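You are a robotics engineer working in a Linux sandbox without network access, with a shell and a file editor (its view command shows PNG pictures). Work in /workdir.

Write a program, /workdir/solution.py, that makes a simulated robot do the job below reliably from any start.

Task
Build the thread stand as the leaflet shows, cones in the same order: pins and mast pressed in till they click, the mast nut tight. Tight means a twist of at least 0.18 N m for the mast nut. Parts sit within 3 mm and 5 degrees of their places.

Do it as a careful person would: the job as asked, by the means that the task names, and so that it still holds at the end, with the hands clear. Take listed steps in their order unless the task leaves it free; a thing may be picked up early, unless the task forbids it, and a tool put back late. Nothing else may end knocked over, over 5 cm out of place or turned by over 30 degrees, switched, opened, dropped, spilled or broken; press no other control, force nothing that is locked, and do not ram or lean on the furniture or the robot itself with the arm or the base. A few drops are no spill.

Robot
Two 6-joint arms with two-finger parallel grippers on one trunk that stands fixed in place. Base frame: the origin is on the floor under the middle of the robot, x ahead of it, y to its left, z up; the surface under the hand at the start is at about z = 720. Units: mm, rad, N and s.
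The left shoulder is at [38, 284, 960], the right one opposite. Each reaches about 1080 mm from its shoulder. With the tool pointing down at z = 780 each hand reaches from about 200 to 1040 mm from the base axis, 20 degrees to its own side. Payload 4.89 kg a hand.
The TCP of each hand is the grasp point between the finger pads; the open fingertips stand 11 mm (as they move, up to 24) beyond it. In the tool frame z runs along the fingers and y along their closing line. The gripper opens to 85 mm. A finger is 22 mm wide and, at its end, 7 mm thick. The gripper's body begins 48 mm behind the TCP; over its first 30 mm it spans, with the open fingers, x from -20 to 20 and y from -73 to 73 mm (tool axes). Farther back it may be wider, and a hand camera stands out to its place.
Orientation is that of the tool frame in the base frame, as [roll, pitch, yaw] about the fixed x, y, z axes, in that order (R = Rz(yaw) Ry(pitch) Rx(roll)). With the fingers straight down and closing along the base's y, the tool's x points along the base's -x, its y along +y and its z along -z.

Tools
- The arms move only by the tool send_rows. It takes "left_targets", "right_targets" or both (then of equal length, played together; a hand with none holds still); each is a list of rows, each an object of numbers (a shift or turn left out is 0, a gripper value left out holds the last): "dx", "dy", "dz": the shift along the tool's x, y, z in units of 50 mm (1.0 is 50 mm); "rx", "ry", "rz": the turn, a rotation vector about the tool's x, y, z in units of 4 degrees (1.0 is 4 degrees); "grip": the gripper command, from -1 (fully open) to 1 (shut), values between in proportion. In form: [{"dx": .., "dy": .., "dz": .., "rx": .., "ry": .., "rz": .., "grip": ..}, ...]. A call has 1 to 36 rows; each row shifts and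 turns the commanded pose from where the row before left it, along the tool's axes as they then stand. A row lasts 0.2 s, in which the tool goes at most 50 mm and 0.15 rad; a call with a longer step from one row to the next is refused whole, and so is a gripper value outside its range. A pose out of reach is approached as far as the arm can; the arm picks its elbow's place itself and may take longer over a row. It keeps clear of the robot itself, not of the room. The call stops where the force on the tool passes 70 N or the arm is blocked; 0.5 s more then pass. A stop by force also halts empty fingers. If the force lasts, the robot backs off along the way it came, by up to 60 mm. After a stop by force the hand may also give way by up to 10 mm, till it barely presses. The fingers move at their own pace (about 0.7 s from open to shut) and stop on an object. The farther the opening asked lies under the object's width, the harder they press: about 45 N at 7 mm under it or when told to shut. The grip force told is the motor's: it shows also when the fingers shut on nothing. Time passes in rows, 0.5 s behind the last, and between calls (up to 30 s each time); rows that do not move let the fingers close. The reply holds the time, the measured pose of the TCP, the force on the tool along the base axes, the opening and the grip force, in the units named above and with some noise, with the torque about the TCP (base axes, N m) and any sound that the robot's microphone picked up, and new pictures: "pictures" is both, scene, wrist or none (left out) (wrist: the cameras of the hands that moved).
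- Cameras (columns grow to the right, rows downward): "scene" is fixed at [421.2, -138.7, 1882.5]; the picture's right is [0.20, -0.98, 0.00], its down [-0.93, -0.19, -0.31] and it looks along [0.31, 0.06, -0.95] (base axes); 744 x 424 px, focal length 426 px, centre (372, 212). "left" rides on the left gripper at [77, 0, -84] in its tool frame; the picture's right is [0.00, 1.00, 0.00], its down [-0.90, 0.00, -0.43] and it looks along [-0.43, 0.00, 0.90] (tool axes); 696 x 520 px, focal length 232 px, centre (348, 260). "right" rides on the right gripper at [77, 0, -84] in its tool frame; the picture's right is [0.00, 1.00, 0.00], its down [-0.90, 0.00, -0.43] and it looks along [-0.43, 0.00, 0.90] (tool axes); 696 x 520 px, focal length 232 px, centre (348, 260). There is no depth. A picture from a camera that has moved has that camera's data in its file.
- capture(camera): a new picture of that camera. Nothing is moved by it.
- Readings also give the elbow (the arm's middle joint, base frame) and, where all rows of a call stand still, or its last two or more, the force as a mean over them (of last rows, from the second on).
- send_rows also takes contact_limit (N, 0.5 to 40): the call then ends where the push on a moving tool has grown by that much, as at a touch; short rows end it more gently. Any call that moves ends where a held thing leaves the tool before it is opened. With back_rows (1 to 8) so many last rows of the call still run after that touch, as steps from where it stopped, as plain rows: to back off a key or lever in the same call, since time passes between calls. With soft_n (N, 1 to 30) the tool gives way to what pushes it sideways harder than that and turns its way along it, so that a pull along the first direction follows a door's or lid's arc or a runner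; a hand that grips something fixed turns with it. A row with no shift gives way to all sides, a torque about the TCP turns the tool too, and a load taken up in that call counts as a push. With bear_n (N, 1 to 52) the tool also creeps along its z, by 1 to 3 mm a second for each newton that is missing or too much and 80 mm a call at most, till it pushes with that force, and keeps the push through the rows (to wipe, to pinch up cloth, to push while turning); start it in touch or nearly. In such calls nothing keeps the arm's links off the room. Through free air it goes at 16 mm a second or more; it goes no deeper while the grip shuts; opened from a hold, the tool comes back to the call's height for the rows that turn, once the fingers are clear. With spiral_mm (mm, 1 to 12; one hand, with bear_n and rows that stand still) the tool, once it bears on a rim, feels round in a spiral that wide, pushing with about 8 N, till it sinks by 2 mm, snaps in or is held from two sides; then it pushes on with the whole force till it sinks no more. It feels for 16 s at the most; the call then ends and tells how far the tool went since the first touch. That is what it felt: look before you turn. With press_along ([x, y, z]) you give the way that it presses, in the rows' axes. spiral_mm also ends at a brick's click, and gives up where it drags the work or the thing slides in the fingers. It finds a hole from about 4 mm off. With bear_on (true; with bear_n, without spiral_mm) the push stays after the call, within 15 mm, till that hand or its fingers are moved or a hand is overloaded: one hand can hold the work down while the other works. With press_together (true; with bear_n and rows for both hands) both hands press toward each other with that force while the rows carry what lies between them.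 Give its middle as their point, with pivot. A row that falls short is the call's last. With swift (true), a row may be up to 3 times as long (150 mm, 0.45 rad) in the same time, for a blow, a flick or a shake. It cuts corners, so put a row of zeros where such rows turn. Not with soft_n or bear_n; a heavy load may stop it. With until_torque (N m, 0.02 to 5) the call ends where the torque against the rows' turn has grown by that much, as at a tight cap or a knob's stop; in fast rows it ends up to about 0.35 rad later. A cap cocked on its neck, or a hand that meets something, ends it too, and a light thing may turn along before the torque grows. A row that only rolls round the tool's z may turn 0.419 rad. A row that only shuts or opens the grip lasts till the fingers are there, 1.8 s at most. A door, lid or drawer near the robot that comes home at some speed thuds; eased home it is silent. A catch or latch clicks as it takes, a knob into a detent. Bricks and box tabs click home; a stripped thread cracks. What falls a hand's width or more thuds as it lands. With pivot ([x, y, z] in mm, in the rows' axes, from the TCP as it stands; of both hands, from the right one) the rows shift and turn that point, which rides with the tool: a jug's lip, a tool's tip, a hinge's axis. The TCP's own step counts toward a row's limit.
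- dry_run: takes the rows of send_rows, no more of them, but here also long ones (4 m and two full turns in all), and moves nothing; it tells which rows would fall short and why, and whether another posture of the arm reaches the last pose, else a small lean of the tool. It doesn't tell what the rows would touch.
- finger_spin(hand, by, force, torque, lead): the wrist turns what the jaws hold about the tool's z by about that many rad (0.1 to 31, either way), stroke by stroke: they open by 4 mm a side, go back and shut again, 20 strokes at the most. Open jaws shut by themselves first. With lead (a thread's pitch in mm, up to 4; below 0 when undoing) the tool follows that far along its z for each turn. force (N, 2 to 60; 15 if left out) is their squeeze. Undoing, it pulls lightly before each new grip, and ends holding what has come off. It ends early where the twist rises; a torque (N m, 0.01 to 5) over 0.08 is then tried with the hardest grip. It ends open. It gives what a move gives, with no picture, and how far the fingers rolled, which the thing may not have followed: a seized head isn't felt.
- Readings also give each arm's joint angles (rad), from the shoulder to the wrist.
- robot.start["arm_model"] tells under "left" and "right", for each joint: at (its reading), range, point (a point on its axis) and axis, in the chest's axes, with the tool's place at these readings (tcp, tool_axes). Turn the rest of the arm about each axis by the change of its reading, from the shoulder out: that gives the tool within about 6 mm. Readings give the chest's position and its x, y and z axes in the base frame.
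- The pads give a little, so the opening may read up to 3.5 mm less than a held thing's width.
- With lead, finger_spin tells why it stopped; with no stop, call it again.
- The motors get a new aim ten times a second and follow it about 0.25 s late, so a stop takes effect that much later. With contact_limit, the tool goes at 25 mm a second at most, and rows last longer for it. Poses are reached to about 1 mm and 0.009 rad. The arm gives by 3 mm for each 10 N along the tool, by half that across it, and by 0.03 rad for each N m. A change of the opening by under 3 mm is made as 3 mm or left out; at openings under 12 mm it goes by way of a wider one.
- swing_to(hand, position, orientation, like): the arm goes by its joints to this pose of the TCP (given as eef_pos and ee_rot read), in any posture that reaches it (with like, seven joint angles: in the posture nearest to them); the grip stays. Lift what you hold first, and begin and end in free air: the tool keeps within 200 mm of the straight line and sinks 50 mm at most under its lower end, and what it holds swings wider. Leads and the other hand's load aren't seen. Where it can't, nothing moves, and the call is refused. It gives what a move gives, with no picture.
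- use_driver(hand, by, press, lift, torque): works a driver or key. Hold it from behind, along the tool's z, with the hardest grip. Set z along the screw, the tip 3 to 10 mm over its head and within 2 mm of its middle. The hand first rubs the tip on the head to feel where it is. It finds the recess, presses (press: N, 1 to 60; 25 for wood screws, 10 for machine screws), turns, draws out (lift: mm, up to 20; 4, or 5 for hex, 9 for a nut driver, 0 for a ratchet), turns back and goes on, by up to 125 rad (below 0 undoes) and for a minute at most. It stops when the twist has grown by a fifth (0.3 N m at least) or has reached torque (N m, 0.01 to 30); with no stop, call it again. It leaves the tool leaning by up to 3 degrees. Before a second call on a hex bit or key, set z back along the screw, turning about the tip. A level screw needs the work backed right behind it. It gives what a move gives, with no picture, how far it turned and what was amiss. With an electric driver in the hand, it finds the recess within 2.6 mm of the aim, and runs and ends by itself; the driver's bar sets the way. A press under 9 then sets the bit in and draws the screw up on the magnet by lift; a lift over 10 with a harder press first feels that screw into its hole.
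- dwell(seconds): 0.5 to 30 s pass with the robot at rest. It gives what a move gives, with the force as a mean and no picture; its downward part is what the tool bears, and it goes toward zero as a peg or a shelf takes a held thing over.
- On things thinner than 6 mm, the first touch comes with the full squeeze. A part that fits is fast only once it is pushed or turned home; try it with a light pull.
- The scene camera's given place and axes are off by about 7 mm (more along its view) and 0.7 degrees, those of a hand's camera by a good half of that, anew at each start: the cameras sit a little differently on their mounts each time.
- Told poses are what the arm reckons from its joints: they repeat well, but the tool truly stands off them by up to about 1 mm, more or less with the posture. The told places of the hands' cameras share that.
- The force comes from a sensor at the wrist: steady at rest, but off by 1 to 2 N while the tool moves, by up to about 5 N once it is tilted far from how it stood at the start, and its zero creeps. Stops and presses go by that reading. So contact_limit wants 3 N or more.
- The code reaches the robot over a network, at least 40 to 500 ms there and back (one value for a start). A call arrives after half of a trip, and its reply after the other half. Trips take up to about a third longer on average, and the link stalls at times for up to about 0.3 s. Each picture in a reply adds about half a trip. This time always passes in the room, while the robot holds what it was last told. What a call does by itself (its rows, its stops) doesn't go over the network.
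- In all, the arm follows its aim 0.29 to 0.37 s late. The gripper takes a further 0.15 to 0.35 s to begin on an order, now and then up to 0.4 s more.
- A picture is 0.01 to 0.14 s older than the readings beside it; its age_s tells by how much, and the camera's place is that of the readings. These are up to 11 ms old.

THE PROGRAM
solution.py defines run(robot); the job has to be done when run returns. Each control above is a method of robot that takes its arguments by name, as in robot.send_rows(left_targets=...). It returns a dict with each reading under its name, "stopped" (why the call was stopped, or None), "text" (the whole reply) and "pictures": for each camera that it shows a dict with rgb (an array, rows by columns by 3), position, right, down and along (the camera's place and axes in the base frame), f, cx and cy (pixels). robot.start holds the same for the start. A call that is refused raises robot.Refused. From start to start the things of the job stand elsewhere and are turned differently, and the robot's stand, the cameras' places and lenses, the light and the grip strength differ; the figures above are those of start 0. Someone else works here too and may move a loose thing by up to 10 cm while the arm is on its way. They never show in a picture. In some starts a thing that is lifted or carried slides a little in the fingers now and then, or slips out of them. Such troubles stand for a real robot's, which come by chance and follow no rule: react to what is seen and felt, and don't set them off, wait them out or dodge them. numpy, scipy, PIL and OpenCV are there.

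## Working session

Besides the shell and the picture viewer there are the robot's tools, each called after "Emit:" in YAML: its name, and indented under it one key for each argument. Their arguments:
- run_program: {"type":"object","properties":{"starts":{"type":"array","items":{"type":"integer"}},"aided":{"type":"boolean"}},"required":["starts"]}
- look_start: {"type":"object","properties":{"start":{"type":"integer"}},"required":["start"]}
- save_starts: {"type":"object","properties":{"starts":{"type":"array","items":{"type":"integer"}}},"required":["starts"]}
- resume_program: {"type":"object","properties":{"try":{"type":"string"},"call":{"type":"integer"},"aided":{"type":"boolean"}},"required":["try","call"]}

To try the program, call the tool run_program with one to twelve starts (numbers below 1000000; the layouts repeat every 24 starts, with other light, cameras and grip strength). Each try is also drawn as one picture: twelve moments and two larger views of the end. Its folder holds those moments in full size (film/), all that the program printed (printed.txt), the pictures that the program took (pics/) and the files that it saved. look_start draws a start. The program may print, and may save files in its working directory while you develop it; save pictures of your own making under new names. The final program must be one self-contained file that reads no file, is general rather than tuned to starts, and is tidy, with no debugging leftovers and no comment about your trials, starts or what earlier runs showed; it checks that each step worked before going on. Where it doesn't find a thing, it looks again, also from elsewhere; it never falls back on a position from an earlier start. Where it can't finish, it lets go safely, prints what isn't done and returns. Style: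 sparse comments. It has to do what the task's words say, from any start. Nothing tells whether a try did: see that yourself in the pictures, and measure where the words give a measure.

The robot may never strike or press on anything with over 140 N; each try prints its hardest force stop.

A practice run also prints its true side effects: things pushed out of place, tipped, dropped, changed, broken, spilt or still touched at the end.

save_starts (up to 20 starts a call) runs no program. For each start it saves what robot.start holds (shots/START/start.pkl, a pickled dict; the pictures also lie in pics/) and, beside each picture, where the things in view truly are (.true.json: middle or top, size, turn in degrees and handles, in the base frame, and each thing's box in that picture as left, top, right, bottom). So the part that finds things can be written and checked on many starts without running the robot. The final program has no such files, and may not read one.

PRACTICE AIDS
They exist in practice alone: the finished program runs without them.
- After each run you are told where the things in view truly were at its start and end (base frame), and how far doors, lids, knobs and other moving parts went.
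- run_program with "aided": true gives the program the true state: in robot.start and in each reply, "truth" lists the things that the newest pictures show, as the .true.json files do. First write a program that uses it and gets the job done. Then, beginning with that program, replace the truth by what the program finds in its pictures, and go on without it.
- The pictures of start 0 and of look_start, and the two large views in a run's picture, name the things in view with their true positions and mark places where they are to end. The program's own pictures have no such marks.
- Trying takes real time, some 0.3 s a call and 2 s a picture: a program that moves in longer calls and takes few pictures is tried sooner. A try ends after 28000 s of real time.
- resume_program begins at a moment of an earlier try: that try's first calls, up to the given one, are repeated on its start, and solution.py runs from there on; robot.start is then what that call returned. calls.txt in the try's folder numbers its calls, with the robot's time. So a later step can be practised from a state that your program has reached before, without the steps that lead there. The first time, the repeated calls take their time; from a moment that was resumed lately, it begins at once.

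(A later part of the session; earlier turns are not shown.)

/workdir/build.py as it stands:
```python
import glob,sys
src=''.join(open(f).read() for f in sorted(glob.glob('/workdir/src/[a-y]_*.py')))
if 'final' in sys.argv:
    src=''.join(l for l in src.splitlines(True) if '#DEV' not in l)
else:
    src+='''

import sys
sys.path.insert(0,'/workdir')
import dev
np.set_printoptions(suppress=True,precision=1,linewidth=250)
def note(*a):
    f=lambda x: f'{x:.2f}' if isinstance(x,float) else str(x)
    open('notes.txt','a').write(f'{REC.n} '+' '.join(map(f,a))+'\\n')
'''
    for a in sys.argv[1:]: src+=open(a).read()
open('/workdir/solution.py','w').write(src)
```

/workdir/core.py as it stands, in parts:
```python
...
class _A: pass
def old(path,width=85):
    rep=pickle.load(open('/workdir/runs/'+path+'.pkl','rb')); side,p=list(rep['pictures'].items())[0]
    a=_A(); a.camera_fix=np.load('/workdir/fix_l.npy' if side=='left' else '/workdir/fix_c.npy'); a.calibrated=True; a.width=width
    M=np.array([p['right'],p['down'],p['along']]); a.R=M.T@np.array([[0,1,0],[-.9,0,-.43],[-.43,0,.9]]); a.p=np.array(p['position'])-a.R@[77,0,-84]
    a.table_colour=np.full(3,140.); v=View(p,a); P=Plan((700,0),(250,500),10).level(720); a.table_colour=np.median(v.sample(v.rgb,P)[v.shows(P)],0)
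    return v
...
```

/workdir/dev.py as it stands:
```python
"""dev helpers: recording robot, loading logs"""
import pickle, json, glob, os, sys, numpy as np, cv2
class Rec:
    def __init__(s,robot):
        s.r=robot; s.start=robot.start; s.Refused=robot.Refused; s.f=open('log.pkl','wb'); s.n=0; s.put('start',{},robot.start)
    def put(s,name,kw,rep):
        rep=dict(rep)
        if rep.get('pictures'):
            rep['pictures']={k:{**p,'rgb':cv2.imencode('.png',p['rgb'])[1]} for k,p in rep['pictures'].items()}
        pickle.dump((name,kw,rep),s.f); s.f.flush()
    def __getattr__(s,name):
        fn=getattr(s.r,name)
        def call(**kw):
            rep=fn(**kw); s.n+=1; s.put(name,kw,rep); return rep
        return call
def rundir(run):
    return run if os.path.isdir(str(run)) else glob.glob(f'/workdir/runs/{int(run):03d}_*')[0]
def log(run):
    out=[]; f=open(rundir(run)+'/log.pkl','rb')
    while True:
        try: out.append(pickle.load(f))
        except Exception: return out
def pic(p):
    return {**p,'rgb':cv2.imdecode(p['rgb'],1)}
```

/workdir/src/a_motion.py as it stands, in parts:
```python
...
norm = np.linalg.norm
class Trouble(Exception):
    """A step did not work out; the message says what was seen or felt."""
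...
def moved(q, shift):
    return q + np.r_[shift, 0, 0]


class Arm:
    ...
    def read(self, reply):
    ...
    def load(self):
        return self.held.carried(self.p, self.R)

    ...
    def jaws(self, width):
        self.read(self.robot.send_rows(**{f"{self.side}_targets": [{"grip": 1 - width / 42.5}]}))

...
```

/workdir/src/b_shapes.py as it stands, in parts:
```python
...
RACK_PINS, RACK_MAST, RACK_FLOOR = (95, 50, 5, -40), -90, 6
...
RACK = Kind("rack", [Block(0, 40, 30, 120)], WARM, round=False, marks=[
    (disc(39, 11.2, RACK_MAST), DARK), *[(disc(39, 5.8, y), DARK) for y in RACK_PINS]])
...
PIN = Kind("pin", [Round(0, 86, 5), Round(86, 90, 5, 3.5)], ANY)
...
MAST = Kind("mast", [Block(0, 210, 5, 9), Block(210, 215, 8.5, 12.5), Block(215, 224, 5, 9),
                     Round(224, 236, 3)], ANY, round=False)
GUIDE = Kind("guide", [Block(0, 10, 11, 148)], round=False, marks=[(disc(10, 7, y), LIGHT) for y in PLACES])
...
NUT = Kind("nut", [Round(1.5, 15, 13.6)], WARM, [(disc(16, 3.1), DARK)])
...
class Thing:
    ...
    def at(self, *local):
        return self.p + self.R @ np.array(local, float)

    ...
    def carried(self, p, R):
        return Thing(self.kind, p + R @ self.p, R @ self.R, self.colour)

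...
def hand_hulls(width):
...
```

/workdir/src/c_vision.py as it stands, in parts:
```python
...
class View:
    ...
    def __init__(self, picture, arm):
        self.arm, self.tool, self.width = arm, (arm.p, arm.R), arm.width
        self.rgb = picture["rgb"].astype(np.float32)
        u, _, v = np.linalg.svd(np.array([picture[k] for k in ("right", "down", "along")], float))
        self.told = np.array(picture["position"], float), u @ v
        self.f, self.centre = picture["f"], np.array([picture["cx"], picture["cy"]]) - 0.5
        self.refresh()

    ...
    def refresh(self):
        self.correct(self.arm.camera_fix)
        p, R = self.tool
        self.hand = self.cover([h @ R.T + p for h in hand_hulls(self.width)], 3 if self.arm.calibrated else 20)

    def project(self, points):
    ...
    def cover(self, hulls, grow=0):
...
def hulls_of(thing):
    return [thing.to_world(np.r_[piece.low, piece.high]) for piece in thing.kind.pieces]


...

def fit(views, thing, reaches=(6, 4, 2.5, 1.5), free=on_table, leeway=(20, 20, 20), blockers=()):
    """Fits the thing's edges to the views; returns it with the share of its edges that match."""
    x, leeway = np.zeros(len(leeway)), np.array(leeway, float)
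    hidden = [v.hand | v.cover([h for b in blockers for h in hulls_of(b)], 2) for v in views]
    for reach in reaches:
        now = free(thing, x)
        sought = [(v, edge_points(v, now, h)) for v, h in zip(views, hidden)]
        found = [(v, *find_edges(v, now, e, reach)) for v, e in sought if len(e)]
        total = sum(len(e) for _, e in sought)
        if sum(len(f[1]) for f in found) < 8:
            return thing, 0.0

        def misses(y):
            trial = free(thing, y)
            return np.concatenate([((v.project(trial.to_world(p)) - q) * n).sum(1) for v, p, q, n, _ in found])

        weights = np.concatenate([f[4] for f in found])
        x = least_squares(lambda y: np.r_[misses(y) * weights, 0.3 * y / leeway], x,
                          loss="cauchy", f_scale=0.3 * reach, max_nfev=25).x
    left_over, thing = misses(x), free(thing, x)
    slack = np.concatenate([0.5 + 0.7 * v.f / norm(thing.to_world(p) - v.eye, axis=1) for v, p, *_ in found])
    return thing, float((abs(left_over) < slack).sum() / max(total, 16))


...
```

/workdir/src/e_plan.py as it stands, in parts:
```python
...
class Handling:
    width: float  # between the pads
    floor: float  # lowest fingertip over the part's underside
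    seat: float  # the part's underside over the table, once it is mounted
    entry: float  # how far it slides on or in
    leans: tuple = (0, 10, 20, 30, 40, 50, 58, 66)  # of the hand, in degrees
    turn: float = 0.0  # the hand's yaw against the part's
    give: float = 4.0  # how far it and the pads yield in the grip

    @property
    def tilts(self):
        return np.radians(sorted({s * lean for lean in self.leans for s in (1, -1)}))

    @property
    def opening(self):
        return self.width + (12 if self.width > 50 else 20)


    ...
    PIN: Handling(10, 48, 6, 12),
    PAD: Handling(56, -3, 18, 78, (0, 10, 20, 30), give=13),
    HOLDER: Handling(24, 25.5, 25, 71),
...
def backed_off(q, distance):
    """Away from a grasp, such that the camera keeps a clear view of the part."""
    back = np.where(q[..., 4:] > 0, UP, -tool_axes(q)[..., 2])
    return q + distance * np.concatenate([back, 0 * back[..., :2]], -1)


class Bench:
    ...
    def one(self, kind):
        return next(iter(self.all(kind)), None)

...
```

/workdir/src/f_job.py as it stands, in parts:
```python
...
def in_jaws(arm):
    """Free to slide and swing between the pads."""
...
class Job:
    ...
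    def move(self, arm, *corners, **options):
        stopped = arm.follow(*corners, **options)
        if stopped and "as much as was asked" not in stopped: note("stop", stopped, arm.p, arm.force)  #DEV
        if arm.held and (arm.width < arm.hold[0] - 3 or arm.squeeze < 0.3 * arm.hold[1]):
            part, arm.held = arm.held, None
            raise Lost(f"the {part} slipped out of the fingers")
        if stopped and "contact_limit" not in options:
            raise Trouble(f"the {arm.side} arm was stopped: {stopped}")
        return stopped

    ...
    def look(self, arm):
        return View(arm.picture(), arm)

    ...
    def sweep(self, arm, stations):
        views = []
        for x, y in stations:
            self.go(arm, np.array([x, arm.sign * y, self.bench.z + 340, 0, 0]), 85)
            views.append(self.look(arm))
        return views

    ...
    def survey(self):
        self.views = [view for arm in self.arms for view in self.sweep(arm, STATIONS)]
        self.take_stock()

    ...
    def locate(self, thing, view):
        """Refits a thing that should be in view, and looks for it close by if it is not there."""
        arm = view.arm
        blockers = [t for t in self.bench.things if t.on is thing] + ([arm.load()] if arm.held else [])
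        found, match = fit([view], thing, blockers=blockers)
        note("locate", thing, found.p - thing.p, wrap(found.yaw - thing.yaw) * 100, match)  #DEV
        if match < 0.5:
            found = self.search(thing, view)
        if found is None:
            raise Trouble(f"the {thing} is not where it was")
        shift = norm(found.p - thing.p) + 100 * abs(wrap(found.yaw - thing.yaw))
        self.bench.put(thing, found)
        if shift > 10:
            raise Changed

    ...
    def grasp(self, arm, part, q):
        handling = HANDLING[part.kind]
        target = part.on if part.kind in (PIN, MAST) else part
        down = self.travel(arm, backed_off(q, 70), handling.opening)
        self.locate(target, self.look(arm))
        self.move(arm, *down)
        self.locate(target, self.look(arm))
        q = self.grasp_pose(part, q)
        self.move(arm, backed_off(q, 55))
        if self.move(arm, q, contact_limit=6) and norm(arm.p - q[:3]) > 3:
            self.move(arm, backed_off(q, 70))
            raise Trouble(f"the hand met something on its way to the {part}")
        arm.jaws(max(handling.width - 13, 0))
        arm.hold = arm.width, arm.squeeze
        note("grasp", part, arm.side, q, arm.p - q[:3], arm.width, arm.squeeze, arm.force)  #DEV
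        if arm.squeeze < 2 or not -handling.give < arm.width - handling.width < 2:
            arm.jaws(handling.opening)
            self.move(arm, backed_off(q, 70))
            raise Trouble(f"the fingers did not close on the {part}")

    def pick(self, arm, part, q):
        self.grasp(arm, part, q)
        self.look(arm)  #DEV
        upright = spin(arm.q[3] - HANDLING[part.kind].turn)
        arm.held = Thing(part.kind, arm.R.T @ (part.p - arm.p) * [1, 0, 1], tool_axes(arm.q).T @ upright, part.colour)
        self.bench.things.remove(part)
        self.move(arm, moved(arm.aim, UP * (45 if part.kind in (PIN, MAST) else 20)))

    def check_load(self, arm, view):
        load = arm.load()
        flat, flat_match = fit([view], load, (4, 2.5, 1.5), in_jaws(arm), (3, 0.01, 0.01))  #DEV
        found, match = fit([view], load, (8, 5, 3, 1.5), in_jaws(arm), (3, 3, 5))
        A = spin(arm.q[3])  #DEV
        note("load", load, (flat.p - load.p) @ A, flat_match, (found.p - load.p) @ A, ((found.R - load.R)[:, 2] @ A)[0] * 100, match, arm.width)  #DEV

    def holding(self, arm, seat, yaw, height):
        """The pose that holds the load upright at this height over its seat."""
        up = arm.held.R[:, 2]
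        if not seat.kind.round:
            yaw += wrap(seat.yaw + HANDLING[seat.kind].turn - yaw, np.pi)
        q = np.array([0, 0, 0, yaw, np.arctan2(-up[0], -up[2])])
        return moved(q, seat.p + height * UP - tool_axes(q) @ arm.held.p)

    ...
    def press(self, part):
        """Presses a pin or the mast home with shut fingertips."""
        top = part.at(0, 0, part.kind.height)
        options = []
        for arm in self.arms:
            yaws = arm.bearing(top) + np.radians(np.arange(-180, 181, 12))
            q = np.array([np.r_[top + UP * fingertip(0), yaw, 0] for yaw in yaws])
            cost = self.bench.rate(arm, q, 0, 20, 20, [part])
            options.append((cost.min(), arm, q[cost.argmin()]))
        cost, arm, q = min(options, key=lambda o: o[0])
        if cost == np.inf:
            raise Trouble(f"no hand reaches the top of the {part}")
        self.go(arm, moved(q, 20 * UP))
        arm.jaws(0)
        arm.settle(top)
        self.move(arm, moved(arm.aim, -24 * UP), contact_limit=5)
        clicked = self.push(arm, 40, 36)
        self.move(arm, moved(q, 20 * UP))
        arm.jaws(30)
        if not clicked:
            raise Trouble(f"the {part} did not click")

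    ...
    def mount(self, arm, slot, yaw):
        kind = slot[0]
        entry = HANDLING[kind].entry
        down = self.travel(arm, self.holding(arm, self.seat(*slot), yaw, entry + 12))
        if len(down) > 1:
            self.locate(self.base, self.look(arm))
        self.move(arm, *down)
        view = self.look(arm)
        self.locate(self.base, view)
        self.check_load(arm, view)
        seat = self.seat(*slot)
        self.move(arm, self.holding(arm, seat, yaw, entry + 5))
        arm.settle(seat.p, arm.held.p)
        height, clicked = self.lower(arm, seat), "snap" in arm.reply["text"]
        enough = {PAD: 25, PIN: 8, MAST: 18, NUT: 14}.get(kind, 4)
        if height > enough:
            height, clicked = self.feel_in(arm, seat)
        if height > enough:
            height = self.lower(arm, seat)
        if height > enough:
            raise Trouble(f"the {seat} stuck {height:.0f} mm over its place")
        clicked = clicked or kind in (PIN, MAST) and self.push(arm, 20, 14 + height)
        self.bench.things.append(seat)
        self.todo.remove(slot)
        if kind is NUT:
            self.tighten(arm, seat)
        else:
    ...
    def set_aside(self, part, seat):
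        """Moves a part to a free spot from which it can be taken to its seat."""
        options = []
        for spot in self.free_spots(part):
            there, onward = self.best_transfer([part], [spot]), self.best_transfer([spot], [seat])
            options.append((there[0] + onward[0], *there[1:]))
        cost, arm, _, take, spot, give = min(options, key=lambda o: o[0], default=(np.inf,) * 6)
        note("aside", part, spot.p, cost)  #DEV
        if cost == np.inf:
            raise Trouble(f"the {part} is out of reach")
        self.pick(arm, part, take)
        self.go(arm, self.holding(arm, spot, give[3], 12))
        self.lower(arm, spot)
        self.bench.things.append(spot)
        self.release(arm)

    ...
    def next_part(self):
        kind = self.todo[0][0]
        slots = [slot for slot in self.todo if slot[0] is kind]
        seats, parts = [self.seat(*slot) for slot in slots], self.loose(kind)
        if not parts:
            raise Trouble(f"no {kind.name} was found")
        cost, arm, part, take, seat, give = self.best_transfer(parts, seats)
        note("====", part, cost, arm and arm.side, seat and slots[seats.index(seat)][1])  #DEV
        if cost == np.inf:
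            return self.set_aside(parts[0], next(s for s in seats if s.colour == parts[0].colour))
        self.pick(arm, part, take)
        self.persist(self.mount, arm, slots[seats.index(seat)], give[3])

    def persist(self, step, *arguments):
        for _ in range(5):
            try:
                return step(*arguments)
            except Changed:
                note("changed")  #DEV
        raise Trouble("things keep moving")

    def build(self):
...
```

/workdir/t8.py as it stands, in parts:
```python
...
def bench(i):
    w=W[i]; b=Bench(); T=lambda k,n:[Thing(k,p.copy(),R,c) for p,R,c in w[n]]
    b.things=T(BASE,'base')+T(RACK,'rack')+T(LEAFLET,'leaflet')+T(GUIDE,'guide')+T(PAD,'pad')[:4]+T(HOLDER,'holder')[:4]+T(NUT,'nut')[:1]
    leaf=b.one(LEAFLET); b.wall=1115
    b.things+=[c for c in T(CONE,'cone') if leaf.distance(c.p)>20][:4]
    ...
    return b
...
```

```bash
cd /workdir && python - <<'EOF'
import re
p='src/c_vision.py'; s=open(p).read()
s=s.replace('''        self.arm, self.tool, self.width = arm, (arm.p, arm.R), arm.width
''','''        self.arm, self.tool, self.width = arm, (arm.p, arm.R), arm.width
        self.load = hulls_of(arm.load()) if arm.held else []
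''')
s=s.replace('''        self.hand = self.cover([h @ R.T + p for h in hand_hulls(self.width)], 3 if self.arm.calibrated else 20)
''','''        self.fingers = self.cover([h @ R.T + p for h in hand_hulls(self.width)], 3 if self.arm.calibrated else 20)
        self.hand = self.fingers | self.cover(self.load, 5)
''')
s=s.replace('''def fit(views, thing, reaches=(6, 4, 2.5, 1.5), free=on_table, leeway=(20, 20, 20), blockers=()):''','''def fit(views, thing, reaches=(6, 4, 2.5, 1.5), free=on_table, leeway=(20, 20, 20), blockers=(), held=False):''')
s=s.replace('''    hidden = [v.hand | v.cover(''','''    hidden = [(v.fingers if held else v.hand) | v.cover(''')
open(p,'w').write(s)

p='src/e_plan.py'; s=open(p).read()
s=s.replace('''    give: float = 4.0  # how far it and the pads yield in the grip
''','''    pinch: float = 13.0  # how far under its width the jaws are sent
    give: float = 4.0  # how far it and the pads yield in the grip
''')
s=s.replace("(0, 10, 20, 30), give=13)","(0, 10, 20, 30), pinch=8, give=9)")
open(p,'w').write(s)

p='src/f_job.py'; s=open(p).read()
s=s.replace("arm.jaws(max(handling.width - 13, 0))","arm.jaws(max(handling.width - handling.pinch, 0))")
s=s.replace("if arm.squeeze < 2 or","if arm.squeeze < 1.2 or")
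s=s.replace('''in_jaws(arm), (3, 0.01, 0.01))''','''in_jaws(arm), (3, 0.01, 0.01), held=True)''').replace('''in_jaws(arm), (3, 3, 5))''','''in_jaws(arm), (3, 3, 5), held=True)''')
s=s.replace('''            part, arm.held = arm.held, None
''','''            note("LOST", arm.load(), arm.load().p, arm.q, arm.width, arm.squeeze, arm.reply["text"].split("chest axes")[-1][55:].replace("\\n", " "))  #DEV
            part, arm.held = arm.held, None
            self.dropped = part.carried(arm.p, arm.R)
            self.look(arm); self.robot.capture(camera="scene")  #DEV
''')
s=s.replace('''self.bench.z + 340, 0, 0]), 85)''','''self.bench.z + 340, 0, 0]), None if arm.held else 85)''')
s=s.replace('''        blockers = [t for t in self.bench.things if t.on is thing] + ([arm.load()] if arm.held else [])
        found, match = fit([view], thing, blockers=blockers)''','''        found, match = fit([view], thing, blockers=[t for t in self.bench.things if t.on is thing])''')
s=s.replace('''        arm = view.arm
        found, match''','''        found, match''')
s=s.replace('''        if len(down) > 1:
            self.locate(self.base, self.look(arm))
        self.move(arm, *down)
        view = self.look(arm)
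        self.locate(self.base, view)
        self.check_load(arm, view)
        seat = self.seat(*slot)
''','''        if len(down) > 1:
            self.locate(self.base, self.look(arm))
        self.move(arm, *down[:-1], moved(down[-1], 45 * arm.R[:, 1] * (kind is GUIDE)))
        view = self.look(arm)
        self.locate(self.base, view)
        self.check_load(arm, view)
        seat = self.seat(*slot)
        if kind in (GUIDE, NUT):
            under = self.seat(MAST if kind is GUIDE else GUIDE, 0)
            found, match = fit([view], under, (6, 4, 2.5, 1.5), leeway=(3, 3, 1))
            note("under", under, found.p - under.p, match)  #DEV
            if match > 0.6 and norm(found.p - under.p) < 4:
                seat.p = seat.p + found.p - under.p
            self.move(arm, self.holding(arm, seat, yaw, entry + 12))
''')
s=s.replace('''        kind = self.todo[0][0]
        slots = [slot''','''        for arm in self.arms:
            if arm.held:
                return self.mount(arm, *self.errand)
        kind = self.todo[0][0]
        slots = [slot''')
s=s.replace('''        if not parts:
            raise''','''        if not parts: note("SKIP", kind.name); self.todo.pop(0); return  #DEV
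        if not parts:
            raise''')
s=s.replace('''        self.pick(arm, part, take)
        self.persist(self.mount, arm, slots[seats.index(seat)], give[3])
''','''        self.errand = slots[seats.index(seat)], give[3]
        self.pick(arm, part, take)
        self.mount(arm, *self.errand)
''')
s=s.replace('''        for _ in range(5):
            try:
                return step(*arguments)
            except Changed:
                note("changed")  #DEV
        raise Trouble("things keep moving")
''','''        last = Trouble("things keep moving")
        for _ in range(6):
            try:
                return step(*arguments)
            except Changed:
                note("changed")  #DEV
            except Trouble as trouble:
                note("TROUBLE", trouble)  #DEV
                last = trouble
                if isinstance(trouble, Lost) and self.dropped.kind in (PIN, MAST):
                    part, rack = self.dropped, self.bench.one(RACK)
                    for y in RACK_PINS + (RACK_MAST,):
                        if norm((rack.at(0, y, 0) - part.p)[:2]) < 6:
                            self.bench.things.append(Thing(part.kind, rack.at(0, y, RACK_FLOOR), rack.R, on=rack))
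                if self.base and not any(arm.held for arm in self.arms):
                    self.survey()
        raise last
''')
s=s.replace('''            arm.jaws(handling.opening)
            self.move(arm, backed_off(q, 70))
            raise Trouble(f"the fingers''','''            arm.jaws(handling.opening)
            self.move(arm, backed_off(q, 70))
            if part.kind in (PIN, MAST):
                self.bench.things.remove(part)
            raise Trouble(f"the fingers''')
open(p,'w').write(s)
s=open('build.py').read()
s=s.replace("f'{REC.n} '","f'{REC.n} t{REC.clock:.0f} '")
open('build.py','w').write(s)
s=open('dev.py').read()
s=s.replace("s.n=0; s.put","s.n=0; s.clock=0; s.put").replace("s.n+=1; s.put","s.n+=1; s.clock=rep.get('clock',s.clock); s.put")
open('dev.py','w').write(s)
s=open('core.py').read()
s=s.replace("a=_A(); a.camera_fix","a=_A(); a.held=None; a.camera_fix")
open('core.py','w').write(s)
EOF
python build.py && python -c "import solution" && sed -n '/def mount/,/# ---- deciding/p' src/f_job.py; cat runs/016_start24/notes.txt | cut -c1-260 | tail -42
```

```text
    def mount(self, arm, slot, yaw):
        kind = slot[0]
        entry = HANDLING[kind].entry
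        down = self.travel(arm, self.holding(arm, self.seat(*slot), yaw, entry + 12))
        if len(down) > 1:
            self.locate(self.base, self.look(arm))
        self.move(arm, *down[:-1], moved(down[-1], 45 * arm.R[:, 1] * (kind is GUIDE)))
        view = self.look(arm)
        self.locate(self.base, view)
        self.check_load(arm, view)
        seat = self.seat(*slot)
        if kind in (GUIDE, NUT):
            under = self.seat(MAST if kind is GUIDE else GUIDE, 0)
            found, match = fit([view], under, (6, 4, 2.5, 1.5), leeway=(3, 3, 1))
            note("under", under, found.p - under.p, match)  #DEV
            if match > 0.6 and norm(found.p - under.p) < 4:
                seat.p = seat.p + found.p - under.p
            self.move(arm, self.holding(arm, seat, yaw, entry + 12))
        self.move(arm, self.holding(arm, seat, yaw, entry + 5))
        arm.settle(seat.p, arm.held.p)
        height, clicked = self.lower(arm, seat), "snap" in arm.reply["text"]
        enough = {PAD: 25, PIN: 8, MAST: 18, NUT: 14}.get(kind, 4)
        if height > enough:
            height, clicked = self.feel_in(arm, seat)
        if height > enough:
            height = self.lower(arm, seat)
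        if height > enough:
            raise Trouble(f"the {seat} stuck {height:.0f} mm over its place")
        clicked = clicked or kind in (PIN, MAST) and self.push(arm, 20, 14 + height)
        self.bench.things.append(seat)
        self.todo.remove(slot)
        if kind is NUT:
            self.tighten(arm, seat)
        else:
            self.release(arm)
        if kind in (PIN, MAST) and not clicked:
            self.press(seat)
        else:
            view = self.look(arm)  #DEV
            found, match = fit([view], seat, (4, 2.5, 1.5))  #DEV
            note("verify", seat, found.p - seat.p, match)  #DEV

    # ---- deciding
450 locate nut [ 0.3 -0.9  0. ] 0.00 0.89
452 locate nut [-1.  -0.2  0. ] 0.00 0.80
455 grasp nut right [ 840.3 -599.9  746.7   -0.4    0. ] [ 0.4 -0.2 -0.8] 27.40 50.90 [0.2 0.4 0.4]
460 locate base [ 0.9 -0.6  0. ] -0.51 0.77
460 load nut [-0.3  0.  -0. ] 0.80 [ 5.2  0.  -5.3] -6.98 0.92 27.40
466 lower [ 0.  -0.9  5.6] [-0.7  0.  -0.3] 0
467 spin [796.7 -79.8 993.6] -2.35 None 9, 0.01, 0.01]
right_grip_width: 41.0
right_gripper_force: 0.0
right_joint angles: [0.265, 0.824, 0.0, 0.778, 1.587, 1.567, 2.615]
right_elbow: [359.1, -331.1, 1248.9]
chest position: [-0.1, 0.2, 960.1]
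chest axes: [[1.0, 0.0, 0.0], [0.0, 1.0, 0.0], [0.0, 0.0, 1.0]]
fingers rolled: 12.008
strokes: 5
468 spin [796.5 -80.1 991.4] -1.79 None 04, 0.0, 0.01]
right_grip_width: 41.0
right_gripper_force: 0.1
right_joint angles: [0.264, 0.812, 0.0, 0.806, 1.618, 1.562, 2.053]
right_elbow: [356.0, -332.9, 1251.9]
chest position: [-0.1, 0.2, 960.1]
chest axes: [[1.0, 0.0, 0.0], [0.0, 1.0, 0.0], [0.0, 0.0, 1.0]]
fingers rolled: 12.008
strokes: 5
469 spin [796.  -80.4 990.6] -1.22 None 1, -0.07, 0.01]
right_grip_width: 41.0
right_gripper_force: 0.1
right_joint angles: [0.26, 0.801, 0.0, 0.831, 1.641, 1.552, 1.485]
right_elbow: [353.0, -334.9, 1255.8]
chest position: [-0.1, 0.2, 960.1]
chest axes: [[1.0, 0.0, 0.0], [0.0, 1.0, 0.0], [0.0, 0.0, 1.0]]
fingers rolled: 12.008
strokes: 5
470 spin [795.9 -80.4 990.6] 1.03 the twist at the wrist rose to the torque asked for 2
right_joint angles: [0.262, 0.803, 0.0, 0.827, 1.637, 1.555, -0.768]
right_elbow: [354.1, -334.0, 1255.0]
chest position: [-0.1, 0.2, 960.1]
chest axes: [[1.0, 0.0, 0.0], [0.0, 1.0, 0.0], [0.0, 0.0, 1.0]]
fingers rolled: 1.798
strokes: 3
stopped: the twist at the wrist rose to the torque asked for
472 verify nut [-0.2 -1.7  0. ] 0.84
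```

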